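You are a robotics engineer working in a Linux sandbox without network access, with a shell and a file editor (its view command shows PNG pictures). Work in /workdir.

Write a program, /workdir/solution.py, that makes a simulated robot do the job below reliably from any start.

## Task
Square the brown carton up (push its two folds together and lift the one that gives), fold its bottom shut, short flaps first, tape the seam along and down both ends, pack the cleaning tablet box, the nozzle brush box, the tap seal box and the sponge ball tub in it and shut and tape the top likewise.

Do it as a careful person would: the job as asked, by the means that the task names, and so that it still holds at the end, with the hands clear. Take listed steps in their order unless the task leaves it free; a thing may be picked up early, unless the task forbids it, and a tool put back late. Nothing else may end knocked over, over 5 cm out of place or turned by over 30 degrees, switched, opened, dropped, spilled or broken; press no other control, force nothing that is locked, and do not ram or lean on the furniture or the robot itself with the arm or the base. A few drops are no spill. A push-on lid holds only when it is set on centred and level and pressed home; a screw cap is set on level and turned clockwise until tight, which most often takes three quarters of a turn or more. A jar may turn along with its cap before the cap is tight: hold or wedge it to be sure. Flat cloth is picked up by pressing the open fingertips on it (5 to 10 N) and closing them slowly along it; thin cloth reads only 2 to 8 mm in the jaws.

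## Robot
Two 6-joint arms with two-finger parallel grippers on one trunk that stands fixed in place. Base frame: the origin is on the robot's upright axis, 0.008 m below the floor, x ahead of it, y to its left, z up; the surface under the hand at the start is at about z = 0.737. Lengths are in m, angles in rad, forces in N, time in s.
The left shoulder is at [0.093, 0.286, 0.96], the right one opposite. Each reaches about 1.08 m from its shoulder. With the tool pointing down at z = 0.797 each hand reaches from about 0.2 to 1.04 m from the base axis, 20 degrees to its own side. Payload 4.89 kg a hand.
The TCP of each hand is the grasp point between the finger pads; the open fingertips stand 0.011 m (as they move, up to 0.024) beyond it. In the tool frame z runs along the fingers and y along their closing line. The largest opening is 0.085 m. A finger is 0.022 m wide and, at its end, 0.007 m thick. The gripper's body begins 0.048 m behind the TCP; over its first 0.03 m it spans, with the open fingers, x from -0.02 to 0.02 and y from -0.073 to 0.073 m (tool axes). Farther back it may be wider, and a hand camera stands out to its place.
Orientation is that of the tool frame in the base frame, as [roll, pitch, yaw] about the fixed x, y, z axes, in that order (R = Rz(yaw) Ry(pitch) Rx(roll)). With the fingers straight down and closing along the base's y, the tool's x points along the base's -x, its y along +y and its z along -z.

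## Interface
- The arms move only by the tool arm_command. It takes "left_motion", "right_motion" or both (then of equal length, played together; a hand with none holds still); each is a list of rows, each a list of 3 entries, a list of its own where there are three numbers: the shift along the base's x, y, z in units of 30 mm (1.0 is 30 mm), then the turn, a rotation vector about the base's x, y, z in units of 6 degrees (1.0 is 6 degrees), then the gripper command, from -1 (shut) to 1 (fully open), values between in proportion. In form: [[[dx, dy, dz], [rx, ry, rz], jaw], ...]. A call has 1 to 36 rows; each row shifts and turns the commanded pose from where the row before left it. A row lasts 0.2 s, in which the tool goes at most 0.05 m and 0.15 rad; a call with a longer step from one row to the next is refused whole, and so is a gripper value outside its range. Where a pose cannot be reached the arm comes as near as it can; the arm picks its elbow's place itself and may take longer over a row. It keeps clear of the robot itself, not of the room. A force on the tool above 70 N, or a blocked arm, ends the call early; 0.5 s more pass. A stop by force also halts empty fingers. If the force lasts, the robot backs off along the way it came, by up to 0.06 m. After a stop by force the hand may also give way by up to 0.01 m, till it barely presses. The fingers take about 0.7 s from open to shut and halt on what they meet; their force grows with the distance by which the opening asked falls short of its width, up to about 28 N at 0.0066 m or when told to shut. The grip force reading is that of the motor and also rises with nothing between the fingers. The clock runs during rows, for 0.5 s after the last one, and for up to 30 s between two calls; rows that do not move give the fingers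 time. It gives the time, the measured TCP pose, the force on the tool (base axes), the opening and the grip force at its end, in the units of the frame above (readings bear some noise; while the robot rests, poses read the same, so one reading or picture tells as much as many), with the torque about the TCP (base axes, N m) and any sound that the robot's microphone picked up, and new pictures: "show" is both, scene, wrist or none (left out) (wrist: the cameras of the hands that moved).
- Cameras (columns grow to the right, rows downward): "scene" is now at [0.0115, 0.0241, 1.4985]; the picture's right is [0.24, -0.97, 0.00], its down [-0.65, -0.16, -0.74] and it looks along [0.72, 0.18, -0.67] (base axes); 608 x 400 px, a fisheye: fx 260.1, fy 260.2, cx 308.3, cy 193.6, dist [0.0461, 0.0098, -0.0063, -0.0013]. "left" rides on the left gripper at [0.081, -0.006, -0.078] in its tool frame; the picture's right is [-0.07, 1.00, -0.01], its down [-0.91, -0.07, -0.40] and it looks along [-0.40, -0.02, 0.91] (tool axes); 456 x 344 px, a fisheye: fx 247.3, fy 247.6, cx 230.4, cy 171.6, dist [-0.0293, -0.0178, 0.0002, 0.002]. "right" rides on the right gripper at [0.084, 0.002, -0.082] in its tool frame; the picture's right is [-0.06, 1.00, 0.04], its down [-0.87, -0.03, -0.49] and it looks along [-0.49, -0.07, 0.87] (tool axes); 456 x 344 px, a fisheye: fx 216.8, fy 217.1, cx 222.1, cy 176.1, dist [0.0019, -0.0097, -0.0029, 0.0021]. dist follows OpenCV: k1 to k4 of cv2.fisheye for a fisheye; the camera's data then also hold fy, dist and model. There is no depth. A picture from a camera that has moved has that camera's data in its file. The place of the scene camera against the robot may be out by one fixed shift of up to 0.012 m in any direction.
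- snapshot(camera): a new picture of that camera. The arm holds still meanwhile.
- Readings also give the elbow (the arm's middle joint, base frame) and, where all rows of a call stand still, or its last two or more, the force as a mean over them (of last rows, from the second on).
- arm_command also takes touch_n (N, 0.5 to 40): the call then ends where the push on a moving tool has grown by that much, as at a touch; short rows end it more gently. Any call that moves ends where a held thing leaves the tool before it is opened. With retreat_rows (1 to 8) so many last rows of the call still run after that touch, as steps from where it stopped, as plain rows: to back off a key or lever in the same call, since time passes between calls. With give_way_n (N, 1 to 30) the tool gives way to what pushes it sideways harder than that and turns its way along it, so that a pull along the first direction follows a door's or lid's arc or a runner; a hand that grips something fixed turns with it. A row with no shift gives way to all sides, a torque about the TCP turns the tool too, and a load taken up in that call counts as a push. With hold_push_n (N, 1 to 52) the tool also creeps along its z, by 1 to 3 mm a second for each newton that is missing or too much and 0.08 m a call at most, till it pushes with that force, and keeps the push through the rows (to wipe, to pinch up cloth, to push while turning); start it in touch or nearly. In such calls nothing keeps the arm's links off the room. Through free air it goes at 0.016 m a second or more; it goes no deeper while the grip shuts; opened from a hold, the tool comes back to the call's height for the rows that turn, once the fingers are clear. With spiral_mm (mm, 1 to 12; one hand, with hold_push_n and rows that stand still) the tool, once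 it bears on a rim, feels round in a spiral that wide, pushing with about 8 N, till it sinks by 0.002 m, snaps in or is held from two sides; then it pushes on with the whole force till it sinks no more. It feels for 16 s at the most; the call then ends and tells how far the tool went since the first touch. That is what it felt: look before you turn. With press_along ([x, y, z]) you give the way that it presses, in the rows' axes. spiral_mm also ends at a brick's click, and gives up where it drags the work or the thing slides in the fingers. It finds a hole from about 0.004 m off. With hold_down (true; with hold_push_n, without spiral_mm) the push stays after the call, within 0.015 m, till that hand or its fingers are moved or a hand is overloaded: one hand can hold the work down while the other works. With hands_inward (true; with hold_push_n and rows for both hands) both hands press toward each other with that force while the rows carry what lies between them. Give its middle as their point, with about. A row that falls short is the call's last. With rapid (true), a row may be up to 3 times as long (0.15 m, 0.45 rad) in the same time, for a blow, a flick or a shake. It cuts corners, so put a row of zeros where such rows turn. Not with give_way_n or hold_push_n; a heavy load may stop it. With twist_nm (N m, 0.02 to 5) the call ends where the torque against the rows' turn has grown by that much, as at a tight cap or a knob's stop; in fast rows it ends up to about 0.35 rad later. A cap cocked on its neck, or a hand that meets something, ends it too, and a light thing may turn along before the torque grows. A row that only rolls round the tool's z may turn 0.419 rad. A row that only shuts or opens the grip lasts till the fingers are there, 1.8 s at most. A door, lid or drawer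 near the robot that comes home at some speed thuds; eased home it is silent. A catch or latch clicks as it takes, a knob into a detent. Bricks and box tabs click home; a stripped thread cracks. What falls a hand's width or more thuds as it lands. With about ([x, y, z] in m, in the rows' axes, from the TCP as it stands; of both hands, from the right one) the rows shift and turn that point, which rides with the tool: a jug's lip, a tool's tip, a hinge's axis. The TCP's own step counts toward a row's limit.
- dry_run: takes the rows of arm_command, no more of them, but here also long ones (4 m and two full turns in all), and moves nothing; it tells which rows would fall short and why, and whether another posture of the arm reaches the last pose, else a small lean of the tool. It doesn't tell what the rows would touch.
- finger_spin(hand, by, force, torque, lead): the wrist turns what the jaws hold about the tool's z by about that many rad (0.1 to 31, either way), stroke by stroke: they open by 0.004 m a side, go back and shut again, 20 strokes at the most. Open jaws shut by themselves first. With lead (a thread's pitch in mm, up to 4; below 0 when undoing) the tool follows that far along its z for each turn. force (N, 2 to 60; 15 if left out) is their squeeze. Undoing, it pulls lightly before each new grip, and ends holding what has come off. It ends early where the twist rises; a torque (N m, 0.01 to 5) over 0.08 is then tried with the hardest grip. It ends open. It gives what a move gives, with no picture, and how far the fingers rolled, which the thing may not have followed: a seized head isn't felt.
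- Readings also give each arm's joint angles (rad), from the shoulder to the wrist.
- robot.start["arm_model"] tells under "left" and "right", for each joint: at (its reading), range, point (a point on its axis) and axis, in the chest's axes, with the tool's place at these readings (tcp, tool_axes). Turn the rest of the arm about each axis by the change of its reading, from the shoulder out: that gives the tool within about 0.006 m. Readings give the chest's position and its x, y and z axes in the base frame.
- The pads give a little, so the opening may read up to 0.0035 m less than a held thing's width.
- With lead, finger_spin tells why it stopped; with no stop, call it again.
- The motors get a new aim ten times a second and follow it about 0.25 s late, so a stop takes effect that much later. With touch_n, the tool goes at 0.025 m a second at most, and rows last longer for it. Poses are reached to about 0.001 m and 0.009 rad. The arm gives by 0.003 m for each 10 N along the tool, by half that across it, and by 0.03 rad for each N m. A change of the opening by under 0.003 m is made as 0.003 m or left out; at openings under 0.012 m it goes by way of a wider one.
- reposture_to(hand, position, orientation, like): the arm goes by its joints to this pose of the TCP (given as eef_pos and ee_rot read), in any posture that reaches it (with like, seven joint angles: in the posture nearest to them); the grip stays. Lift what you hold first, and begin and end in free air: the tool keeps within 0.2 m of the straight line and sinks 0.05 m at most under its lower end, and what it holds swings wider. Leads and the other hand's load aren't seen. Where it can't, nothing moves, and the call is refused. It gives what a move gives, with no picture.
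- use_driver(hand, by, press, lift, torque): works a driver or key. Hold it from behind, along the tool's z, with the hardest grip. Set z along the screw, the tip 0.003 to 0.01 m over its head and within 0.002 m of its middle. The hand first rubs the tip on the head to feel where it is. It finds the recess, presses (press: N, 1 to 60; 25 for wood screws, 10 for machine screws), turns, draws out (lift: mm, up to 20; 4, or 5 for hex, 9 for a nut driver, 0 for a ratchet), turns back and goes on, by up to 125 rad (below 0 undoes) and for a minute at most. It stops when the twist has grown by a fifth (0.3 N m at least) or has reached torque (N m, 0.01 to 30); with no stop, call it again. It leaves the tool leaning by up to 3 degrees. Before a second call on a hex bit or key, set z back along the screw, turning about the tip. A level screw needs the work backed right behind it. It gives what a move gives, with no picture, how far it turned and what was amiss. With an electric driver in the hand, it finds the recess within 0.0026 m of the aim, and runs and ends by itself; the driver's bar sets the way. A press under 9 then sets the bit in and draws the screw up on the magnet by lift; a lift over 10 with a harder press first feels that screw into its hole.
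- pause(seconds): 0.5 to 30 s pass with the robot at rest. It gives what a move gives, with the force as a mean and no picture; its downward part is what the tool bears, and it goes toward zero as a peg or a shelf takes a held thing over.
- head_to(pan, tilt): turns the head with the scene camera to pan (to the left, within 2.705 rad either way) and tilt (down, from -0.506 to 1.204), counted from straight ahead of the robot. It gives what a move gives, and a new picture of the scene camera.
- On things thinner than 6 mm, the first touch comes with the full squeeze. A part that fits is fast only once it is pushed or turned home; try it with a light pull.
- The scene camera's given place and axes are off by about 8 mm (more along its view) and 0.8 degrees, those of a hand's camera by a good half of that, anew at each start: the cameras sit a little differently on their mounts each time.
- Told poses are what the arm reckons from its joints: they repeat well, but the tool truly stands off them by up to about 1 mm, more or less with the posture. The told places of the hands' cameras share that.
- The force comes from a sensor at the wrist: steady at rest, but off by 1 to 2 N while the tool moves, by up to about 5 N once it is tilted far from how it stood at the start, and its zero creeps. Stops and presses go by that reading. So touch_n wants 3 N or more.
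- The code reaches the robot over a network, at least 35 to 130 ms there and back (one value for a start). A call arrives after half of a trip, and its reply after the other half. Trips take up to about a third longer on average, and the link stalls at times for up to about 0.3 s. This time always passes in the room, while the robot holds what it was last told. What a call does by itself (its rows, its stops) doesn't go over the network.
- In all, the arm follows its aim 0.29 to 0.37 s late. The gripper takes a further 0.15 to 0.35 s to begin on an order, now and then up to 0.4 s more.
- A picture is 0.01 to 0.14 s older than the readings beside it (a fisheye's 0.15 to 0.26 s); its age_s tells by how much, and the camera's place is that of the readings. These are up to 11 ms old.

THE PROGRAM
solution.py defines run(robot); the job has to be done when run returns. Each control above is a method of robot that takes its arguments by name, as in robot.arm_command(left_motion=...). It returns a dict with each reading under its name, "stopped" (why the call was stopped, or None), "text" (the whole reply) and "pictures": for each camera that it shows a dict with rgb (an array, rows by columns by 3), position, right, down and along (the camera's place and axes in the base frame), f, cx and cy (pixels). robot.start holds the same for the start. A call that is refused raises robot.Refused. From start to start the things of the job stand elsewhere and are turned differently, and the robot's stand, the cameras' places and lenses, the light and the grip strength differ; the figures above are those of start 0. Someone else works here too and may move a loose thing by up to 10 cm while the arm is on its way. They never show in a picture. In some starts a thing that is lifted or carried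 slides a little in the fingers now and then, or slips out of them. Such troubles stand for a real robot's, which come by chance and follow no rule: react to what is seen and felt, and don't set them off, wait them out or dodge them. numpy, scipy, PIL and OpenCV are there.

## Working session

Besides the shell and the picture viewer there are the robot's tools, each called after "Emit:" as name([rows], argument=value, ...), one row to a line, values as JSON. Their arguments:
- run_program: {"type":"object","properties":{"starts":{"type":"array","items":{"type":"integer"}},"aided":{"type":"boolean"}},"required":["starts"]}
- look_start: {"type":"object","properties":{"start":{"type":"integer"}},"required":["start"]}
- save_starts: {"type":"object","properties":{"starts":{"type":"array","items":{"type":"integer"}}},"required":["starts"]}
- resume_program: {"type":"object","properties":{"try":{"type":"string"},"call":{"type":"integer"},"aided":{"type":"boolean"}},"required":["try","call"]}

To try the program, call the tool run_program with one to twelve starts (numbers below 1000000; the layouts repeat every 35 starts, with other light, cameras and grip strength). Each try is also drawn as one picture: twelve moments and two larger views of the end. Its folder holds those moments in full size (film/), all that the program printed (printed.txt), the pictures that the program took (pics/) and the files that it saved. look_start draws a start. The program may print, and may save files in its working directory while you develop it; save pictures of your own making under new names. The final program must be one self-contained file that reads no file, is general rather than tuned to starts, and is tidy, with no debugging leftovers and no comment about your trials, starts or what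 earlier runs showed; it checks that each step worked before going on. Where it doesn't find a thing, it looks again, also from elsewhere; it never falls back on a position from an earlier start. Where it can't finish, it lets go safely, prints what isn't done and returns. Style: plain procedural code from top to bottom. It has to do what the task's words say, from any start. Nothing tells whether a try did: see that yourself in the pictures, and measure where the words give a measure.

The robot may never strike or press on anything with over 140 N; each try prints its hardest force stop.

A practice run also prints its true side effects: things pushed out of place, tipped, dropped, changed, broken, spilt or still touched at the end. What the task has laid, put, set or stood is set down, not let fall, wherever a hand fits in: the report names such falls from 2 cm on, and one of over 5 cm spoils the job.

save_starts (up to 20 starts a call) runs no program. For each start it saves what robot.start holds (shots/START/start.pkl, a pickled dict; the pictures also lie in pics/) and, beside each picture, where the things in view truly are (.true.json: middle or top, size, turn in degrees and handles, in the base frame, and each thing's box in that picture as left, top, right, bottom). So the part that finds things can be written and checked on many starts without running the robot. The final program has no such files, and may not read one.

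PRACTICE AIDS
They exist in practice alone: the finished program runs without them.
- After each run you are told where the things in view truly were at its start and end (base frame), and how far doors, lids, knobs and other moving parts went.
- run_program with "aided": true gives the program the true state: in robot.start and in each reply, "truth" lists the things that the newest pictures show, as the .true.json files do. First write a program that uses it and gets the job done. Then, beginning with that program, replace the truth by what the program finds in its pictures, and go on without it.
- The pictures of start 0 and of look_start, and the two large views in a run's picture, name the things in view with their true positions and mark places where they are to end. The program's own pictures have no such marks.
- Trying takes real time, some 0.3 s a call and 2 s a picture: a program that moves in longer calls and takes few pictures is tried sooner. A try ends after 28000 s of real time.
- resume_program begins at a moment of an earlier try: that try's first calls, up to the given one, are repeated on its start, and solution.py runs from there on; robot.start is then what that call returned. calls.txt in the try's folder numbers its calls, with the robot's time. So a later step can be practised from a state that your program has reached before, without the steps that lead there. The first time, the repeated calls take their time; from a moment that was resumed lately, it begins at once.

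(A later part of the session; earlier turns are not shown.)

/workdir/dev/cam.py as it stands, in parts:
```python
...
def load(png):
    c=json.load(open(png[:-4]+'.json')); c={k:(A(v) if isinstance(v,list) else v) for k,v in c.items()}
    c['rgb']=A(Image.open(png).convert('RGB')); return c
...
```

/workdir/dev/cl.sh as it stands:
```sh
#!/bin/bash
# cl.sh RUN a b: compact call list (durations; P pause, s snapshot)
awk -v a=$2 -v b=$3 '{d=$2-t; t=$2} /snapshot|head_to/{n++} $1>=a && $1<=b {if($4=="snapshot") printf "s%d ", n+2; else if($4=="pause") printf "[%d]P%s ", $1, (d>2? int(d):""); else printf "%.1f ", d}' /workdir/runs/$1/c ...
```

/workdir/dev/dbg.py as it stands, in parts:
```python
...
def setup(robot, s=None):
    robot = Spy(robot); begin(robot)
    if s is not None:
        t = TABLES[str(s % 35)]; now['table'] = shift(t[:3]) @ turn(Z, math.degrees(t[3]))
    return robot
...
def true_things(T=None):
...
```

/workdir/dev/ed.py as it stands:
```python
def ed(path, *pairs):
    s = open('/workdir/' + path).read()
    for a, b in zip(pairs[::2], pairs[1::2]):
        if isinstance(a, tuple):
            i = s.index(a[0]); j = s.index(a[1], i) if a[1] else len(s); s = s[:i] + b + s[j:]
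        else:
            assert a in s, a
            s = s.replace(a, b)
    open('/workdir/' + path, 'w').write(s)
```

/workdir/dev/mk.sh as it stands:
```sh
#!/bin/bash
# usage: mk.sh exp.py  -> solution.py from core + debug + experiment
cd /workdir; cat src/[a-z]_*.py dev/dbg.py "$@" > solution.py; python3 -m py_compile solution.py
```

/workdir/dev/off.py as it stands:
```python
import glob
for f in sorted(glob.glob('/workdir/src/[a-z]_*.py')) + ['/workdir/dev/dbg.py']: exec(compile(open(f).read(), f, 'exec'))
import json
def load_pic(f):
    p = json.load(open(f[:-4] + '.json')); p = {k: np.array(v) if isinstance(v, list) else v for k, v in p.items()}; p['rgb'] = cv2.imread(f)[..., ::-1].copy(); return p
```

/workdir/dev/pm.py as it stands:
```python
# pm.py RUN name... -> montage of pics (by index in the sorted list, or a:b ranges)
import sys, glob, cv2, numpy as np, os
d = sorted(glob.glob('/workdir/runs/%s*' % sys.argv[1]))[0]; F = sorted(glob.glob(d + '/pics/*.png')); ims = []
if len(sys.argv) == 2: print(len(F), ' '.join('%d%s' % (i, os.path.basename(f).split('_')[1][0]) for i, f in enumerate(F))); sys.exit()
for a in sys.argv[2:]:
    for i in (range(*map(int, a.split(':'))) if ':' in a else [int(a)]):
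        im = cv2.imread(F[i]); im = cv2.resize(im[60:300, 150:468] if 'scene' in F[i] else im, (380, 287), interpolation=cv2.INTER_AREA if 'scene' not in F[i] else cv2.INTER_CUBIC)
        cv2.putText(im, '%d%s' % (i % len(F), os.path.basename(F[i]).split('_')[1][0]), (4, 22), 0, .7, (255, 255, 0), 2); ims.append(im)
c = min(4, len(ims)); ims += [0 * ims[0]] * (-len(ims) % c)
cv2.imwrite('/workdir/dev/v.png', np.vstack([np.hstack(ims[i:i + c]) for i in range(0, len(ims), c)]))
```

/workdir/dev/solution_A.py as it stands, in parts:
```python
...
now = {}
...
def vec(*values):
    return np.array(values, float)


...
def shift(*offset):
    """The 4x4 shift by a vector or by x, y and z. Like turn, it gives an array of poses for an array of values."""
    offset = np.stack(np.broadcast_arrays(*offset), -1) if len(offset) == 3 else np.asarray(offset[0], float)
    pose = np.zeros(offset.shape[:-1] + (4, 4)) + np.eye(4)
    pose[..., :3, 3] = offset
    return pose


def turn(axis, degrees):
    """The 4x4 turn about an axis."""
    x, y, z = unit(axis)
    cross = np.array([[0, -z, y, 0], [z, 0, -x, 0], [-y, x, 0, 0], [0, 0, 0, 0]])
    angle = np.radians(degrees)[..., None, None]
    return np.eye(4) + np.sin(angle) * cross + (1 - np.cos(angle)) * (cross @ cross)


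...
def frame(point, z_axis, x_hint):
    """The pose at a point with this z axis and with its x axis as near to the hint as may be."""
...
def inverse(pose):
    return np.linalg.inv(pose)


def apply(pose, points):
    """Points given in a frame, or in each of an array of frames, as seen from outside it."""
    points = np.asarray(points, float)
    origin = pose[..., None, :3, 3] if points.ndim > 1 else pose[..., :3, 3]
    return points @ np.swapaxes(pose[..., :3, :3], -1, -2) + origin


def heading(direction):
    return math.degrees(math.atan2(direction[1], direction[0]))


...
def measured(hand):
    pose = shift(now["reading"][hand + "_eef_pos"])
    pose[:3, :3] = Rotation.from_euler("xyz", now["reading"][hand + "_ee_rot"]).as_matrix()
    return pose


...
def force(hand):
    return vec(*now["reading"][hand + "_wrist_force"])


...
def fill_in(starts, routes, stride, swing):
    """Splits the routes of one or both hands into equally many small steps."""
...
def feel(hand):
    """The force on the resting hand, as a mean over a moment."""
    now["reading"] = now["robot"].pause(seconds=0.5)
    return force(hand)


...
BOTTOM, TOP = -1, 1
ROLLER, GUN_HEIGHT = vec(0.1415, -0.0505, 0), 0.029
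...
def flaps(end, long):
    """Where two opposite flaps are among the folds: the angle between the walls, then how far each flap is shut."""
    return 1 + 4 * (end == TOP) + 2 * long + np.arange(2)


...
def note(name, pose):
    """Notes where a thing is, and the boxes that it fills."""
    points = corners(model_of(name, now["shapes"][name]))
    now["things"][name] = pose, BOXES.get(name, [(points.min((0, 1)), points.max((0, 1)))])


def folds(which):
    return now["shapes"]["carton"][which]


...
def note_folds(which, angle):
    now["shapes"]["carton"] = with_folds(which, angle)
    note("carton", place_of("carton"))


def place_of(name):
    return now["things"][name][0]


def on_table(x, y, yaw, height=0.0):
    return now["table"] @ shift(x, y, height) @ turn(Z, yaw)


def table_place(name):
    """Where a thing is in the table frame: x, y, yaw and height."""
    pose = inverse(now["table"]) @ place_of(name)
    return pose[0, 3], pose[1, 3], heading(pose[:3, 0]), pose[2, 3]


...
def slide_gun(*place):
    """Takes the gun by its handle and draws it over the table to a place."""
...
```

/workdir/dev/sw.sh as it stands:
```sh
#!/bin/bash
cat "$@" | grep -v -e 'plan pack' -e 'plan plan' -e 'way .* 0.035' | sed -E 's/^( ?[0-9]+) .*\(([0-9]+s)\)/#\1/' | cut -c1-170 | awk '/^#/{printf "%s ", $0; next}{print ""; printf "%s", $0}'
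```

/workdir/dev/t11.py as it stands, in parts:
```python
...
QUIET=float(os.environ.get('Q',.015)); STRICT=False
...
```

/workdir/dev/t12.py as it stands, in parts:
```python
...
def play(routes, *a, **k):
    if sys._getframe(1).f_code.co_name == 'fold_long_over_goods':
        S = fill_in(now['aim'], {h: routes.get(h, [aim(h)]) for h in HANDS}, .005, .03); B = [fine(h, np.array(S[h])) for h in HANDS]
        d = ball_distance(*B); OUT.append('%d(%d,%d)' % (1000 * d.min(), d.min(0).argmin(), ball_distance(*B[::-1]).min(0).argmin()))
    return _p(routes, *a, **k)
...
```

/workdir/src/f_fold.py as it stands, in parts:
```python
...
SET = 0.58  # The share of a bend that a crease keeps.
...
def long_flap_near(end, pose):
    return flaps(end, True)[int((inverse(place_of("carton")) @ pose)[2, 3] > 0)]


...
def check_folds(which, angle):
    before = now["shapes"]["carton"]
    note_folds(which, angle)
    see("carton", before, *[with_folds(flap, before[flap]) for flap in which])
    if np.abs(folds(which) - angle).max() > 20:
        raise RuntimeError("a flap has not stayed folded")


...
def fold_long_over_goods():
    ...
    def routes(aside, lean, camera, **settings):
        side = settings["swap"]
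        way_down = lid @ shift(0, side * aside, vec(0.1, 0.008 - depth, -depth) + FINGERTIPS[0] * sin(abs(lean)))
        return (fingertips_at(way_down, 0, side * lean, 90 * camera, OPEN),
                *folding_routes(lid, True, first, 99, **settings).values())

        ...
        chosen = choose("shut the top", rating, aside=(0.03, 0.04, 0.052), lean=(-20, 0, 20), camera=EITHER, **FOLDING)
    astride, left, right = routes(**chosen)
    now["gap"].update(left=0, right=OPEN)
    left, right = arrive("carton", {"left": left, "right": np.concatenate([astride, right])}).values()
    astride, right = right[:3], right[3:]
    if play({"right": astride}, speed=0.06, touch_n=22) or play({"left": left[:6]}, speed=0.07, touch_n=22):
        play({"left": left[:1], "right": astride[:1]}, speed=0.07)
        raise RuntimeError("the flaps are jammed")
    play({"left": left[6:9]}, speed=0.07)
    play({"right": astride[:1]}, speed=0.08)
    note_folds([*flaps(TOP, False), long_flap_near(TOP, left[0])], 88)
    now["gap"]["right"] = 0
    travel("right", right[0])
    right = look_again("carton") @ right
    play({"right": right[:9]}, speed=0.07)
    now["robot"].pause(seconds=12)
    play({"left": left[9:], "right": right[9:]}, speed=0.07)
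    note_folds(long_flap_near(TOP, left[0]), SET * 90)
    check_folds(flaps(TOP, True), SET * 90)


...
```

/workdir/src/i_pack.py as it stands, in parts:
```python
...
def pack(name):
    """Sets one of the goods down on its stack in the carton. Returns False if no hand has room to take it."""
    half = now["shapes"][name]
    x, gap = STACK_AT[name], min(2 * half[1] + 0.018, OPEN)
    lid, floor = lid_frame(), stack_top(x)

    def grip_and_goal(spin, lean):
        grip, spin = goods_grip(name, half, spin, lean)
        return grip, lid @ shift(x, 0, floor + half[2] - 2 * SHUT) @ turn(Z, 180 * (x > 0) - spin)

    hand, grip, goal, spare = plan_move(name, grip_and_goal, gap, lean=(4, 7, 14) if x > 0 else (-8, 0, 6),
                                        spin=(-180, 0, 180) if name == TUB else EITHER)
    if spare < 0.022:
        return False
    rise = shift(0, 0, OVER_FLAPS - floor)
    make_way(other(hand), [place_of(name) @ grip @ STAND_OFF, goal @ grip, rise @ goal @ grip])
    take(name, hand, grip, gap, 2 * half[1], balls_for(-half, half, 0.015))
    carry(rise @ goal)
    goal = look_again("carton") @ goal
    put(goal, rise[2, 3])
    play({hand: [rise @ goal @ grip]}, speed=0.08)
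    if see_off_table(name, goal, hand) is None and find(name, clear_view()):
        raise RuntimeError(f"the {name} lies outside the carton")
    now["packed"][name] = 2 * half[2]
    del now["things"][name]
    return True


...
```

```bash
cd /workdir && export OMP_NUM_THREADS=1 OPENBLAS_NUM_THREADS=1 && python3 - <<'EOF'
exec(open('dev/ed.py').read())
ed('src/f_fold.py',
'''    play({"left": left[6:9]}, speed=0.07)
    play({"right": astride[:1]}, speed=0.08)
    note_folds([*flaps(TOP, False), long_flap_near(TOP, left[0])], 88)
''','''    held = long_flap_near(TOP, left[0])
    note_folds([*flaps(TOP, False), held], (88, 88, SET * 80))
    play({"left": left[6:9]}, speed=0.07)
    play({"right": astride[:1]}, speed=0.08)
    note_folds(held, 88)
''',
'note_folds(long_flap_near(TOP, left[0]), SET * 90)', 'note_folds(held, SET * 90)',
'if np.abs(folds(which) - angle).max() > 20:', 'if (np.sign(angle) * folds(which)).min() < abs(angle) - 20:')
ed('src/i_pack.py', 'lean=(4, 7, 14) if x > 0 else (-8, 0, 6)', 'lean=(11, 13, 19) if x > 0 else (-3, 2, 10)')
EOF
dev/cl.sh 101_start227 385 440; python3 dev/pm.py 101_start227 99:107; cp dev/v.png /tmp/a.png; python3 dev/pm.py 101_start243 | tr ' ' '\n' | tail -26 | tr '\n' ' '; dev/cl.sh 101_start243 530 613
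```

```text
2.4 1.9 1.7 1.4 2.0 [390]P s107 s108 4.5 1.7 1.3 1.4 1.3 5.7 [399]P s109 s110 1.6 7.1 3.9 0.9 1.7 0.9 5.9 2.4 1.8 1.7 1.5 1.3 [414]P s111 s112 4.6 1.6 1.3 1.7 1.3 7.1 [423]P s113 s114 1.5 7.2 3.9 0.9 1.7 0.8 6.0 2.4 1.8 1.7 1.5 1.9 [438]P s115 s116 
138s 139l 140r 141l 142l 143s 144l 145s 146l 147r 148s 149l 150r 151s 152r 153s 154r 155s 156l 157s 158l 159s 160l 161s 162l 163s 8.3 5.4 2.4 2.0 1.9 1.5 8.1 0.9 [538]P s141 8.0 1.5 [542]P s142 [544]P s143 s144 9.7 3.0 8.2 7.9 6.1 [552]P s145 s146 s147 8.3 1.9 [558]P s148 s149 s150 8.8 2.7 [564]P s151 s152 3.4 1.9 5.5 1.7 1.5 [572]P s153 s154 1.9 0.8 1.7 0.9 8.7 1.9 7.9 2.7 [583]P s155 s156 3.4 1.9 1.8 1.9 1.5 [591]P s157 s158 2.0 0.9 1.7 0.9 1.5 [599]P s159 s160 3.4 1.9 6.7 2.7 1.5 [607]P s161 s162 8.1 2.4 [612]P s163 
```

View /workdir/dev/v.png

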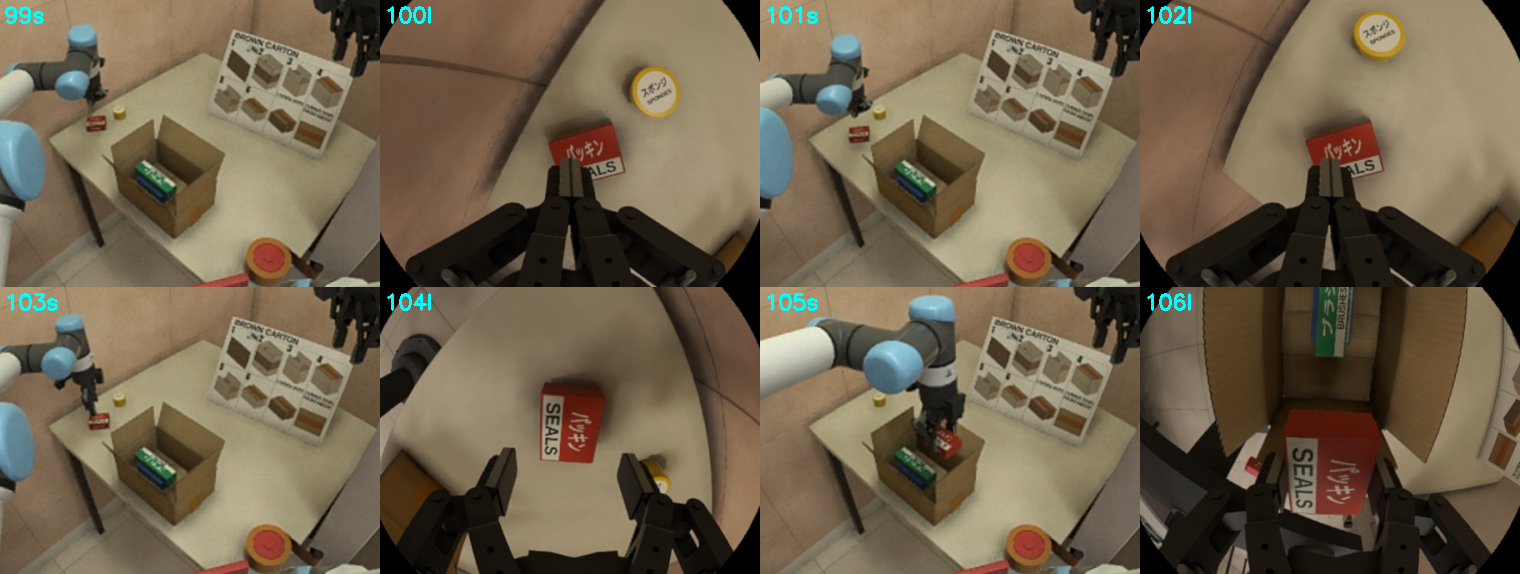

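```bash
cd /workdir && export OMP_NUM_THREADS=1 OPENBLAS_NUM_THREADS=1 && cat > /tmp/a.py <<'EOF'
exec(open('/workdir/dev/off.py').read())
F=sorted(glob.glob('/workdir/runs/101_start227/pics/*.png'))
S=pickle.load(open('/workdir/shots/17/start.pkl','rb')); now['reading']=S
cam=lambda p: frame(p['position'],p['along'],p['right'])
M=inverse(measured('left'))@cam(load_pic(F[0])); print('mount',M[:3,3])
C=shift(.575,-.104,.728)@turn(Z,-146)
for i in (106,110,114):
    p=load_pic(F[i]); H=inverse(C)@cam(p)@inverse(M)
    print('tcp',H[:3,3],'z',H[:3,2],'block',apply(H,vec(-.054,0,-.081)))
EOF
python3 /tmp/a.py; python3 dev/pm.py 101_start243 148 151:162
```

```text
mount [ 0.0892 -0.0552  0.0032]
tcp [0.0726 0.0454 0.3202] z [ 0.0775  0.0017 -0.997 ] block [0.1202 0.0444 0.4052]
tcp [0.0734 0.0489 0.3213] z [ 0.0695 -0.0033 -0.9976] block [0.1216 0.0481 0.4059]
tcp [0.0727 0.0488 0.3215] z [ 0.076   0.0009 -0.9971] block [0.1203 0.0478 0.4064]
```

View /workdir/dev/v.png

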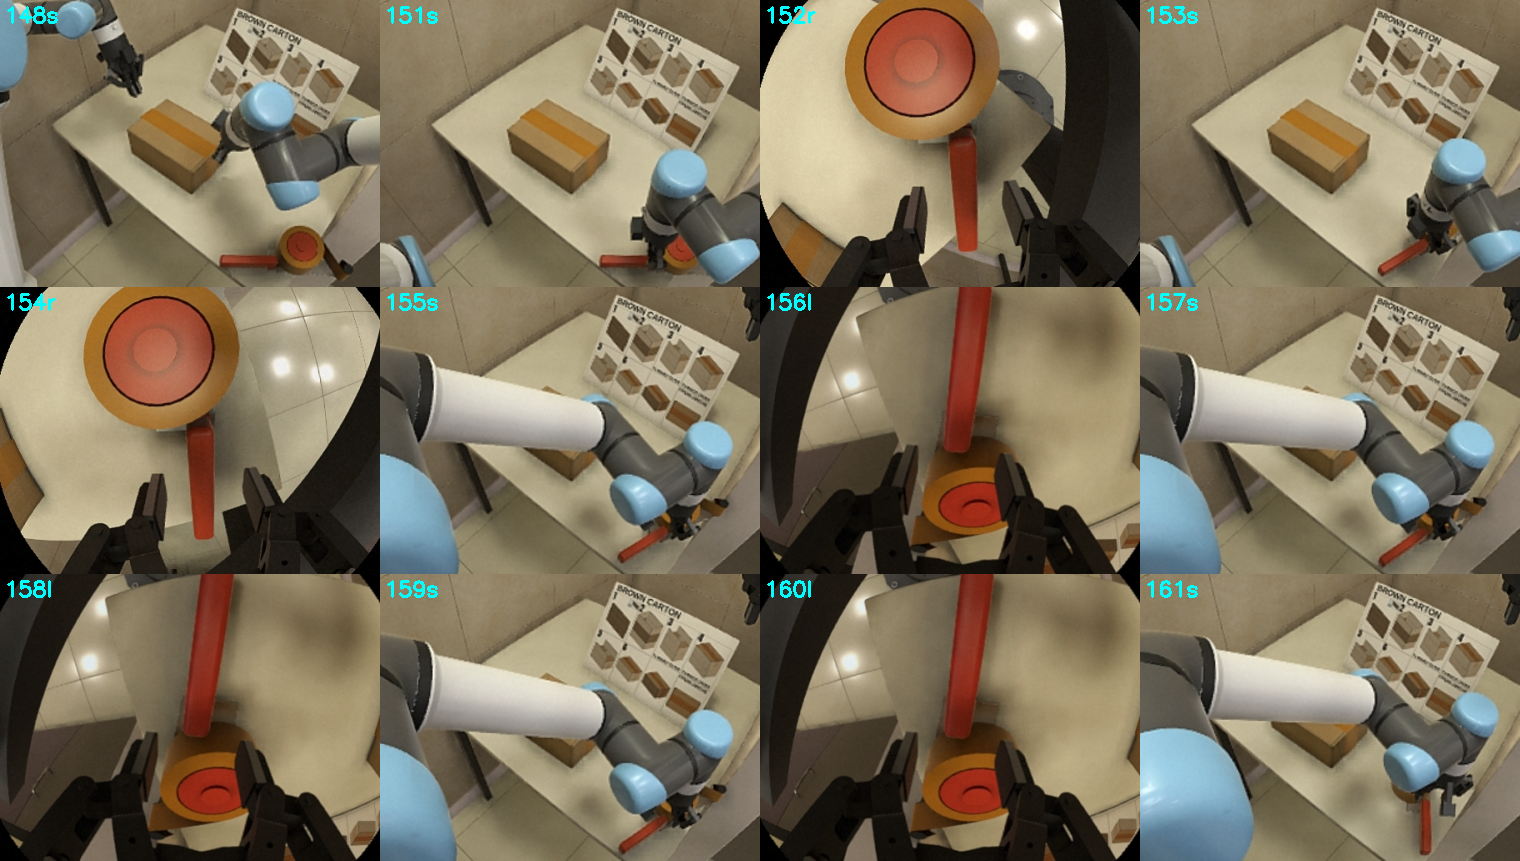

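```bash
cd /workdir && dev/cl.sh 101_start225 300 400; dev/cl.sh 101_start222 330 450; python3 dev/pm.py 101_start225 | tr ' ' '\n' | sed -n 85,115p | tr '\n' ' ';echo; python3 dev/pm.py 101_start222 | tr ' ' '\n' | sed -n 95,125p | tr '\n' ' '
```

```text
[300]P s85 s86 1.7 8.6 2.1 1.8 1.6 2.6 [309]P s87 8.4 2.0 7.7 [314]P s88 s89 4.6 1.8 1.4 1.4 6.1 [322]P s90 s91 1.7 8.6 2.0 2.2 1.6 2.6 [331]P s92 5.9 [334]P s93 s94 4.1 2.2 1.3 1.4 1.5 1.4 1.8 1.6 2.0 1.0 1.7 [348]P s95 s96 2.5 1.0 1.8 1.0 2.6 [356]P s97 s98 4.1 1.8 1.4 1.4 7.7 [364]P s99 s100 1.7 7.6 2.2 1.8 1.5 2.4 [373]P s101 8.4 3.6 [377]P s102 s103 4.7 1.7 1.4 1.5 7.4 [385]P s104 s105 1.6 7.4 2.4 1.8 1.6 2.2 [394]P s106 10.2 1.6 8.0 1.8 [400]P 
0.8 [331]P 0.8 [333]P 0.9 [335]P 0.8 [337]P 3.0 [339]P s98 s99 8.3 [343]P s100 s101 4.6 1.8 1.7 1.2 6.1 [351]P s102 s103 1.5 8.4 2.1 1.6 1.5 2.4 [360]P s104 6.7 [363]P s105 s106 4.7 1.6 1.3 1.2 6.7 [371]P s107 s108 1.5 7.1 1.8 2.1 1.4 2.0 [380]P s109 8.3 [383]P s110 s111 [386]P 2.0 [388]P 0.8 [390]P 0.8 [392]P 0.8 [394]P 0.8 [396]P 0.9 [398]P 0.8 [400]P 0.9 [402]P 1.6 1.4 1.6 0.9 6.1 [408]P s112 s113 2.3 0.8 1.6 0.9 4.2 [416]P s114 s115 [419]P 2.0 [421]P 0.9 [423]P 0.8 [425]P 0.8 [427]P 4.2 [429]P s116 s117 8.7 0.8 [434]P s118 s119 3.8 1.6 1.3 1.2 5.1 [442]P s120 s121 1.5 7.4 1.8 1.6 1.5 2.2 
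83s 84r 85s 86r 87r 88s 89l 90s 91l 92l 93s 94l 95s 96l 97s 98l 99s 100l 101l 102s 103l 104s 105l 106l 107s 108l 109r 110s 111l 112r 113s 
93s 94l 95l 96s 97l 98s 99l 100s 101l 102s 103l 104l 105s 106l 107s 108l 109l 110s 111l 112s 113l 114s 115l 116s 117l 118s 119l 120s 121l 122l 123s 
```

```bash
cd /workdir && python3 dev/pm.py 101_start225 93 94 96 98; cp dev/v.png /tmp/a.png; python3 dev/pm.py 101_start222 110 111 113 115; cp dev/v.png /tmp/b.png; python3 dev/pm.py 101_start221 105 106 107 108;  python3 -c "
import cv2,numpy as np
cv2.imwrite('dev/v.png',np.vstack([cv2.imread(f) for f in ('/tmp/a.png','/tmp/b.png','dev/v.png')]))"
```

```text
(no output)
```

View /workdir/dev/v.png

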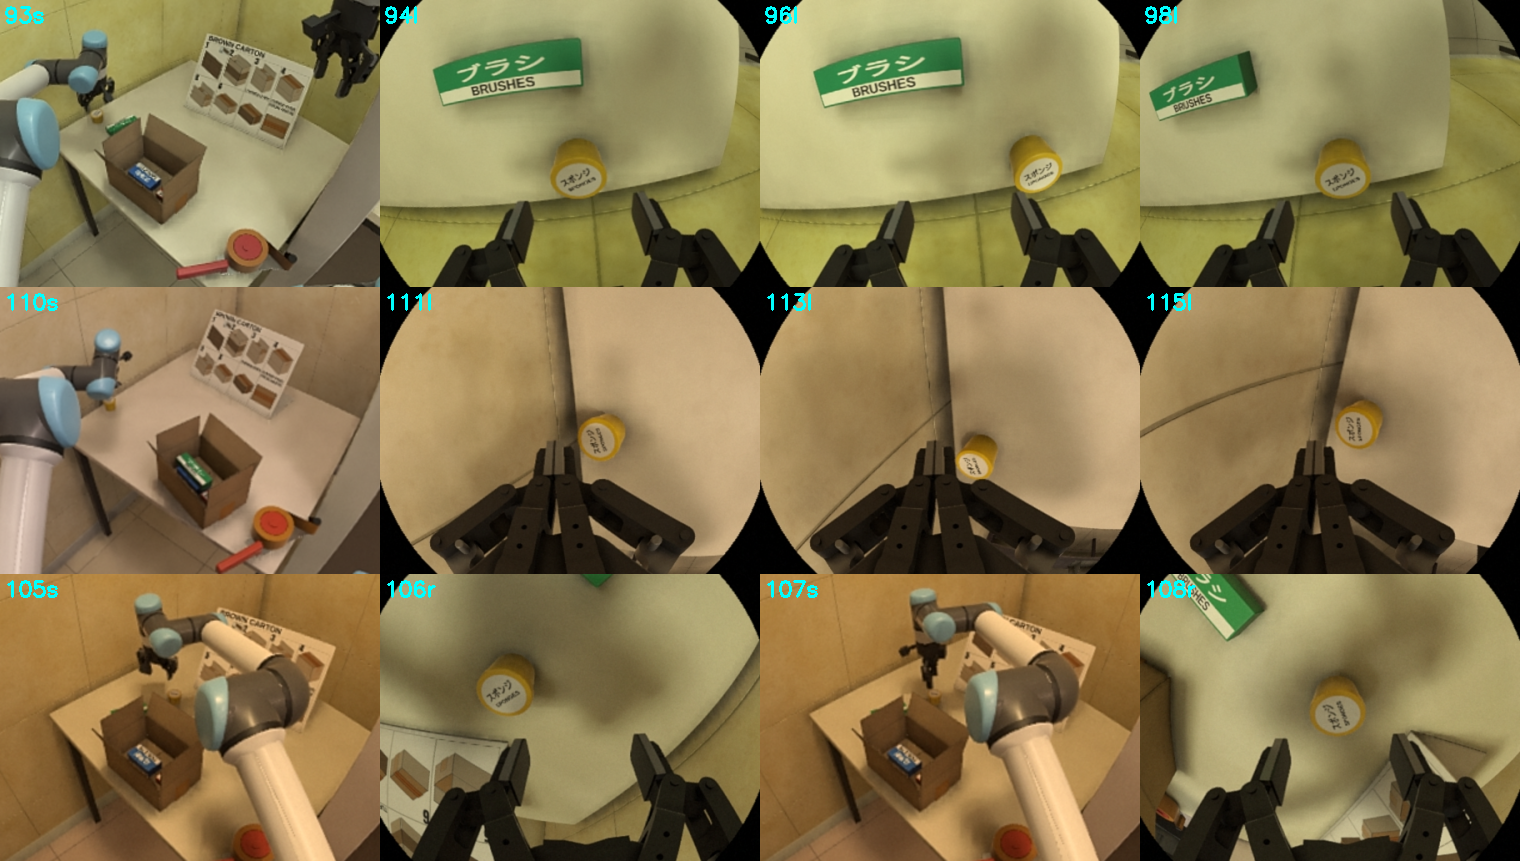

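```bash
cd /workdir && cat > dev/x50.py <<'EOF'

STRICT=False; QUIET=.012; LIFT=%s
def see(name,*a):
    now['robot'].snapshot(camera='right'); now['robot'].snapshot(camera='left'); note('gun', true_things()['gun'][0]); print('gun', np.round(table_place('gun'),3), 'nose', apply(inverse(now['table'])@place_of('gun'),ROLLER))
_p2=play
def play(routes,*a,**k):
    if k.get('speed')==.025:
        (h,r),=routes.items(); f=feel(h); r=shift(0,0,LIFT-.001)@r; print('F0',f)
        for P in fill_in(now['aim'],{h:r},.012,.06)[h]:
            _p2({h:[P]},speed=.025,spin=.2); print((force(h)).round(0),end='')
        return False
    return _p2(routes,*a,**k)
def run(robot):
    robot=setup(robot,243); now['doubt']=0; note('leaflet',on_table(.5,.42,0)); now['things']['x']=(on_table(.18,.47,0),[(vec(-.08,-.12,0),vec(.08,.12,.11))])
    see('gun'); G=inverse(now['table'])@shift(.378,-.204,.752)@turn(Z,-5)
    try: slide_gun(G[0,3],G[1,3],heading(G[:3,0]))
    except RuntimeError as e: print(e)
EOF
sed 's/%s/0.001/' dev/x50.py > /tmp/x.py; dev/mk.sh /tmp/x.py; export OMP_NUM_THREADS=1 OPENBLAS_NUM_THREADS=1; (SEED=3 Q=.02 python3 dev/t11.py > /tmp/s1.log 2>&1 &)
```

```text
(no output)
```

Emit:
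resume_program(try="101_start243", call=564, aided=true)

```text
start 243: the program ran to its end; ended at 1702 s after 44 calls; force stops 0; side effects: none; picture: runs/102_start243/film.png
truly, at the start (base frame, m): cleaning tablet box middle [0.806, 0.284, 0.738], turned 50.0 degrees; brown carton inside top [0.67, 0.084, 0.801], turned 180.0 degrees; nozzle brush box middle [0.92, 0.187, 0.735], turned 131.0 degrees; tap seal box middle [0.674, 0.333, 0.735], turned -86.0 degrees; sponge ball tub middle [0.729, 0.19, 0.74], turned -44.0 degrees; brown carton back top flap middle [0.52, -0.049, 0.734], turned to 0.0 degrees (shut 90.0, open 0.0); brown carton back wall middle [0.52, 0.04, 0.734], turned to 178.0 degrees (shut 90.0, open 0.0); brown carton front top flap middle [0.67, -0.049, 0.725], turned to 0.0 degrees (shut 90.0, open 0.0); red tape gun middle [0.378, -0.204, 0.752], turned -5.0 degrees; brown carton left top flap middle [0.705, -0.046, 0.731], turned to 0.0 degrees (shut 90.0, open 0.0); carton leaflet middle [0.798, -0.235, 0.856], turned -131.0 degrees; brown carton left wall middle [0.705, 0.039, 0.731], turned to 2.0 degrees (shut 90.0, open 0.0); brown carton back bottom flap middle [0.52, 0.128, 0.734], turned to 0.0 degrees (shut 90.0, open 0.0); brown carton front bottom flap middle [0.67, 0.128, 0.725], turned to 0.0 degrees (shut 90.0, open 0.0); brown carton left bottom flap middle [0.705, 0.124, 0.731], turned to 0.0 degrees (shut 90.0, open 0.0)
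truly, at the end (base frame, m): red tape gun middle [0.38, -0.206, 0.752], turned -5.0 degrees; brown carton right wall middle [0.521, -0.039, 0.775], turned to 91.1 degrees (shut 90.0, open 0.0); brown carton right top flap middle [0.544, -0.009, 0.822], turned to 90.0 degrees (shut 90.0, open 0.0); brown carton back top flap middle [0.558, 0.075, 0.826], turned to 90.3 degrees (shut 90.0, open 0.0); brown carton back wall middle [0.527, 0.098, 0.775], turned to 88.9 degrees (shut 90.0, open 0.0); brown carton front top flap middle [0.618, 0.026, 0.826], turned to 90.3 degrees (shut 90.0, open 0.0)
truly, parts that move: brown carton back top flap turns from 90 (shut) to 0 (open) degrees: 0 at the start, -40.4 to 91.5 on the way, 90.3 at the end; brown carton back wall turns from 90 (shut) to 0 (open) degrees: 178 at the start, 45 to 178 on the way, 88.9 at the end; brown carton front top flap turns from 90 (shut) to 0 (open) degrees: 0 at the start, -42.2 to 90.3 on the way, 90.3 at the end; brown carton left top flap turns from 90 (shut) to 0 (open) degrees: 0 at the start, 0 to 118.7 on the way, 90 at the end; brown carton left wall turns from 90 (shut) to 0 (open) degrees: 2 at the start, 2 to 135 on the way, 91.1 at the end; brown carton back bottom flap turns from 90 (shut) to 0 (open) degrees: 0 at the start, -2.2 to 90.3 on the way, 90 at the end; brown carton front bottom flap turns from 90 (shut) to 0 (open) degrees: 0 at the start, 0 to 90.3 on the way, 90 at the end; brown carton left bottom flap turns from 90 (shut) to 0 (open) degrees: 0 at the start, 0 to 146.9 on the way, 89.7 at the end
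gun [  0.124   0.036 -50.454   0.029] nose [ 0.1754 -0.1048  0.029 ]
gun [  0.124   0.036 -50.454   0.029] nose [ 0.1754 -0.1048  0.029 ]
F0 [-1.2  0.4 -0.3]
[-1.  0. -1.][-0.  0. -1.][-1. -0. -1.][-0.  0. -1.][-1. -0. -2.][-0. -0. -0.][-0. -0. -1.][-1. -0. -1.][-1.  0. -1.][-1. -0. -1.][ 0. -0. -1.][-1. -0. -1.][-1.  0. -2.][-0. -0. -1.][-1. -1. -1.][-0.  0. -1.][-1. -0. -2.][-1.  1. -1.][-1.  0. -1.][-1. -0. -1.][-1. -0. -1.][-1.  0. -2.][-1.  0. -1.][-1. -0. -1.][-1.  0. -1.][-1.  0. -1.][-1. -0. -1.][-0. -0. -1.][-1.  0. -1.]gun [ 0.192  0.102 34.546  0.029] nose [0.3368 0.1411 0.029 ]
```

```bash
cd /workdir; ls; ps aux | grep t11 | head; dev/sw.sh /tmp/s1.log | tail -80
```

```text
__pycache__
dev
pics
runs
shots
solution.py
src
start0
way.pkl
agent    15507  0.0  0.0   4320  2668 ?        S    13:17   0:00 grep t11
# 0 
  plan lay_out_work  0.013@22/37 x=0.12 y=0.30 yaw=-121 ahead=-0.07 ahead=-8 ahead=-17 aside=0.07 aside=33 aside=24 aside=55 | 0b.arms=0.013@2 1b.arms=0.013@0 2b.arms=0.0# 1 # 2 # 3 
  plan lay_out_work  0.016@19/37 x=0.11 y=0.31 yaw=-107 ahead=-0.04 ahead=-16 ahead=-35 aside=0.07 aside=-33 aside=25 aside=124 | 1b.arms=0.019@2 2r.reach=0.016@0 3b.arms# 4 # 5 # 6 # 7 # 8 # 9 
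  plan carry_to_stand  0.019@1/6 side=-1 roll=1 about=1 along=0.04 slant=-50 | 1l.joints=0.019@1#10 #11 #12 #13 #14 #15 #16 #17 #18 #19 #20 #21 #22 #23 #24 #25 #26 #27 #28 
  plan fold_long_over_goods  0.020@1/25  | 0r.work=0.020@1 0b.arms=0.020@7#29 #30 #31 #32 
  plan fold_long_over_goods  0.017@1/25  | 0r.work=0.017@1#33 
  [206] model: ['right reach -0.001'] travel 241
  plan fold_long_over_goods  0.020@7/25  | 0r.work=0.023@1 0b.arms=0.020@7
```

```bash
cd /workdir; cat dev/final.sh; cat dev/sw.sh; wc -l src/*.py; cat dev/t11.py
```

```text
#!/bin/bash
cd /workdir; cat src/[a-z]_*.py | grep -v -e 'now\["spare"\] =' -e 'now\["support"\] =' > solution.py; python3 -m py_compile solution.py; wc -l solution.py
#!/bin/bash
cat "$@" | grep -v -e 'plan pack' -e 'plan plan' -e 'way .* 0.035' | sed -E 's/^( ?[0-9]+) .*\(([0-9]+s)\)/#\1/' | cut -c1-170 | awk '/^#/{printf "%s ", $0; next}{print ""; printf "%s", $0}'
  290 src/a_core.py
  126 src/b_things.py
  274 src/c_plan.py
  143 src/c_see.py
  183 src/c_track.py
  152 src/c_view.py
  163 src/d_carry.py
  216 src/e_turn.py
  143 src/f_fold.py
  192 src/g_tape.py
   84 src/i_pack.py
   67 src/z_run.py
 2033 total
exec(open('/workdir/dev/fake.py').read())
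import os
QUIET=float(os.environ.get('Q',.015)); STRICT=False
def see(name,*a): pass
def see_off_table(name,pose,hand): return pose
def close_on(name,hand,route,width): play({hand: arrive(name, {hand: route})[hand][:2]}); set_gaps(**{hand:width})
def still_held(): return True
def press(*a): return .002
def take_pictures(*c): return [dict(camera=k,told=np.eye(4),tones=np.zeros((9,9,3))) for k in c]
def sample(p,i,points): return np.zeros(points.shape)+np.outer([1,1,0,0],X),0
def bear_on(f,grip,*a): return grip
def calibrate(*a): pass
def fit_table(*a): pass
def feel_table(): pass
Fake.head_to=lambda s,**k: dict(s.o)
def job(robot,T,s):
    global find_table,find,find_leaflet
    TT=true_things(T); now['things']={}
    def find_table(): now['table']=table_of(s)
    def find_leaflet(p):
        L=T.get('carton leaflet'); note('leaflet',shift(*L['centre'][:2],now['table'][2,3])@turn(Z,L['yaw']+90)@shift(-.098,0,0) if L else on_table(.47,.42,0))
    def find(name,p,*a):
        if name=='carton': note(name,flat_frame(s)@shift(.075,0,.0061))
        else:
            if name in GOODS: now['shapes'][name]=TT[name][1][0][1]
            note(name,TT[name][0])
        return True
    for name,step in steps()[:int(os.environ.get('N',99))]: step()
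sweep(job)
```

```bash
cd /workdir; ps aux | grep t11 | head -3; grep -c . /tmp/s1.log; grep -n -i -e fail -e 'model:' /tmp/s1.log; tail -5 /tmp/s1.log | cut -c1-200; grep 'plan pack' /tmp/s1.log | cut -c1-150 | head -40
```

```text
agent    15552  0.0  0.0   4320  2692 ?        S    13:43   0:00 grep t11
123
117:  [206] model: ['right reach -0.001'] travel 241
34 40 40 32 33 40 32 40 33 40 40 36 40 40 3 38 40 37 38 40 36 40 40 40 28 40 36 40 40 39 39 40 40 40 38 40 40 34 40 -48 38 -48 40 39 40 40 19 40 36 40 40 39 40 39 40 40 40 40 (96s)
  plan plan  0.003@11/20 side=1 twist=-1 camer=1 sway=10 roll=1 about=1 along=0.01 slant=30 | 4l.room=0.003@11
  plan pack cle -0.049@1/6 side=-1 lean=8 spin=1 | 1l.room=-0.049@1 1l.reach=-0.049@0
  plan pack cle -0.049@1/6 side=-1 lean=8 spin=1 | 1l.room=-0.049@1 1l.reach=-0.049@0
  plan fold_long_over_goods  0.020@7/25  | 0r.work=0.021@1 0b.arms=0.020@7 1b.arms=0.022@8
  plan pack cle 0.019@1/6 side=-1 lean=10 spin=-1 | 1l.reach=0.019@1
  plan pack cle 0.019@1/6 side=-1 lean=10 spin=-1 | 1l.reach=0.019@1
  plan pack tap -0.003@1/6 side=-1 lean=19 spin=1 | 1l.room=-0.003@1 3r.joints=0.001@0
  plan pack tap -0.003@1/6 side=-1 lean=19 spin=1 | 1l.room=-0.003@1 3r.joints=0.001@0
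  plan pack tap -0.003@1/6 side=-1 lean=19 spin=1 | 1l.room=-0.003@1 3r.joints=0.001@0
  plan pack noz -0.054@1/6 side=-1 lean=-3 spin=1 | 1l.room=-0.054@1
  plan pack noz 0.001@1/6 side=-1 lean=10 spin=1 | 1l.reach=0.005@1 1l.joints=0.001@1 3r.joints=0.001@0
  plan pack spo 0.019@1/6 side=-1 lean=19 spin=-160 | 1l.room=0.019@1 1l.reach=0.019@1
  plan pack spo 0.019@1/6 side=-1 lean=19 spin=-160 | 1l.room=0.019@1 1l.reach=0.019@1
  plan pack spo 0.012@1/6 side=-1 lean=19 spin=-77 | 1l.room=0.012@1
  plan pack spo 0.012@1/6 side=-1 lean=19 spin=-77 | 1l.room=0.012@1
  plan pack noz -0.001@1/6 side=-1 lean=10 spin=-1 | 1l.reach=-0.001@1 1l.joints=0.001@0 3r.joints=0.001@0
  plan pack cle 0.001@1/6 side=-1 lean=10 spin=-1 | 1l.things=0.001@1 1l.reach=0.001@1 1l.joints=0.001@0 3r.room=0.001@1 3r.things=0.005@1 3r.joints=0
  plan pack cle 0.001@1/6 side=-1 lean=10 spin=-1 | 1l.things=0.001@1 1l.reach=0.001@1 1l.joints=0.001@0 3r.room=0.001@1 3r.things=0.005@1 3r.joints=0
  plan pack noz -0.044@1/6 side=-1 lean=10 spin=-1 | 1l.reach=-0.044@1
  plan pack tap -0.068@0/6 side=-1 lean=11 spin=-1 | 1l.reach=-0.068@0
  plan pack tap -0.068@0/6 side=-1 lean=11 spin=-1 | 1l.reach=-0.068@0
  plan pack noz -0.057@1/6 side=-1 lean=10 spin=1 | 1l.reach=-0.057@1
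  plan pack spo -0.006@1/6 side=-1 lean=19 spin=149 | 1l.room=-0.006@1 1l.reach=-0.006@1
  plan pack noz -0.057@1/6 side=-1 lean=10 spin=1 | 1l.reach=-0.057@1
  plan pack noz -0.057@1/6 side=-1 lean=10 spin=1 | 1l.reach=-0.057@1
  plan pack tap -0.005@1/6 side=-1 lean=19 spin=-1 | 1l.reach=-0.005@1
  plan pack tap -0.005@1/6 side=-1 lean=19 spin=-1 | 1l.reach=-0.005@1
  plan pack tap -0.005@1/6 side=-1 lean=19 spin=-1 | 1l.reach=-0.005@1
  plan pack tap -0.026@1/6 side=1 lean=19 spin=1 | 3r.reach=-0.026@1
  plan pack tap -0.026@1/6 side=1 lean=19 spin=1 | 3r.reach=-0.026@1
  plan pack tap -0.026@1/6 side=1 lean=19 spin=1 | 3r.reach=-0.026@1
  plan pack tap -0.005@0/6 side=-1 lean=11 spin=1 | 1l.reach=-0.005@0 3r.things=-0.004@1
  plan pack tap -0.005@0/6 side=-1 lean=11 spin=1 | 1l.reach=-0.005@0 3r.things=-0.004@1
  plan pack tap -0.005@0/6 side=-1 lean=11 spin=1 | 1l.reach=-0.005@0 3r.things=-0.004@1
  plan pack tap -0.027@1/6 side=-1 lean=12 spin=-1 | 1l.room=-0.027@1
  plan pack cle 0.011@1/6 side=1 lean=-3 spin=1 | 1l.things=0.011@1 3r.things=0.011@1
  plan pack cle 0.011@1/6 side=1 lean=-3 spin=1 | 1l.things=0.011@1 3r.things=0.011@1
  plan pack cle 0.011@1/6 side=1 lean=-3 spin=1 | 1l.things=0.011@1 3r.things=0.011@1
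  plan pack tap -0.040@1/6 side=-1 lean=19 spin=1 | 1l.room=-0.040@0 1l.reach=-0.040@1
  plan pack tap -0.040@1/6 side=-1 lean=19 spin=1 | 1l.room=-0.040@0 1l.reach=-0.040@1
  plan pack tap -0.040@1/6 side=-1 lean=19 spin=1 | 1l.room=-0.040@0 1l.reach=-0.040@1
  plan pack cle -0.090@1/6 side=-1 lean=10 spin=-1 | 1l.reach=-0.090@1
  plan pack cle -0.090@1/6 side=-1 lean=10 spin=-1 | 1l.reach=-0.090@1
  plan pack tap -0.037@1/6 side=-1 lean=19 spin=-1 | 1l.reach=-0.037@1
```

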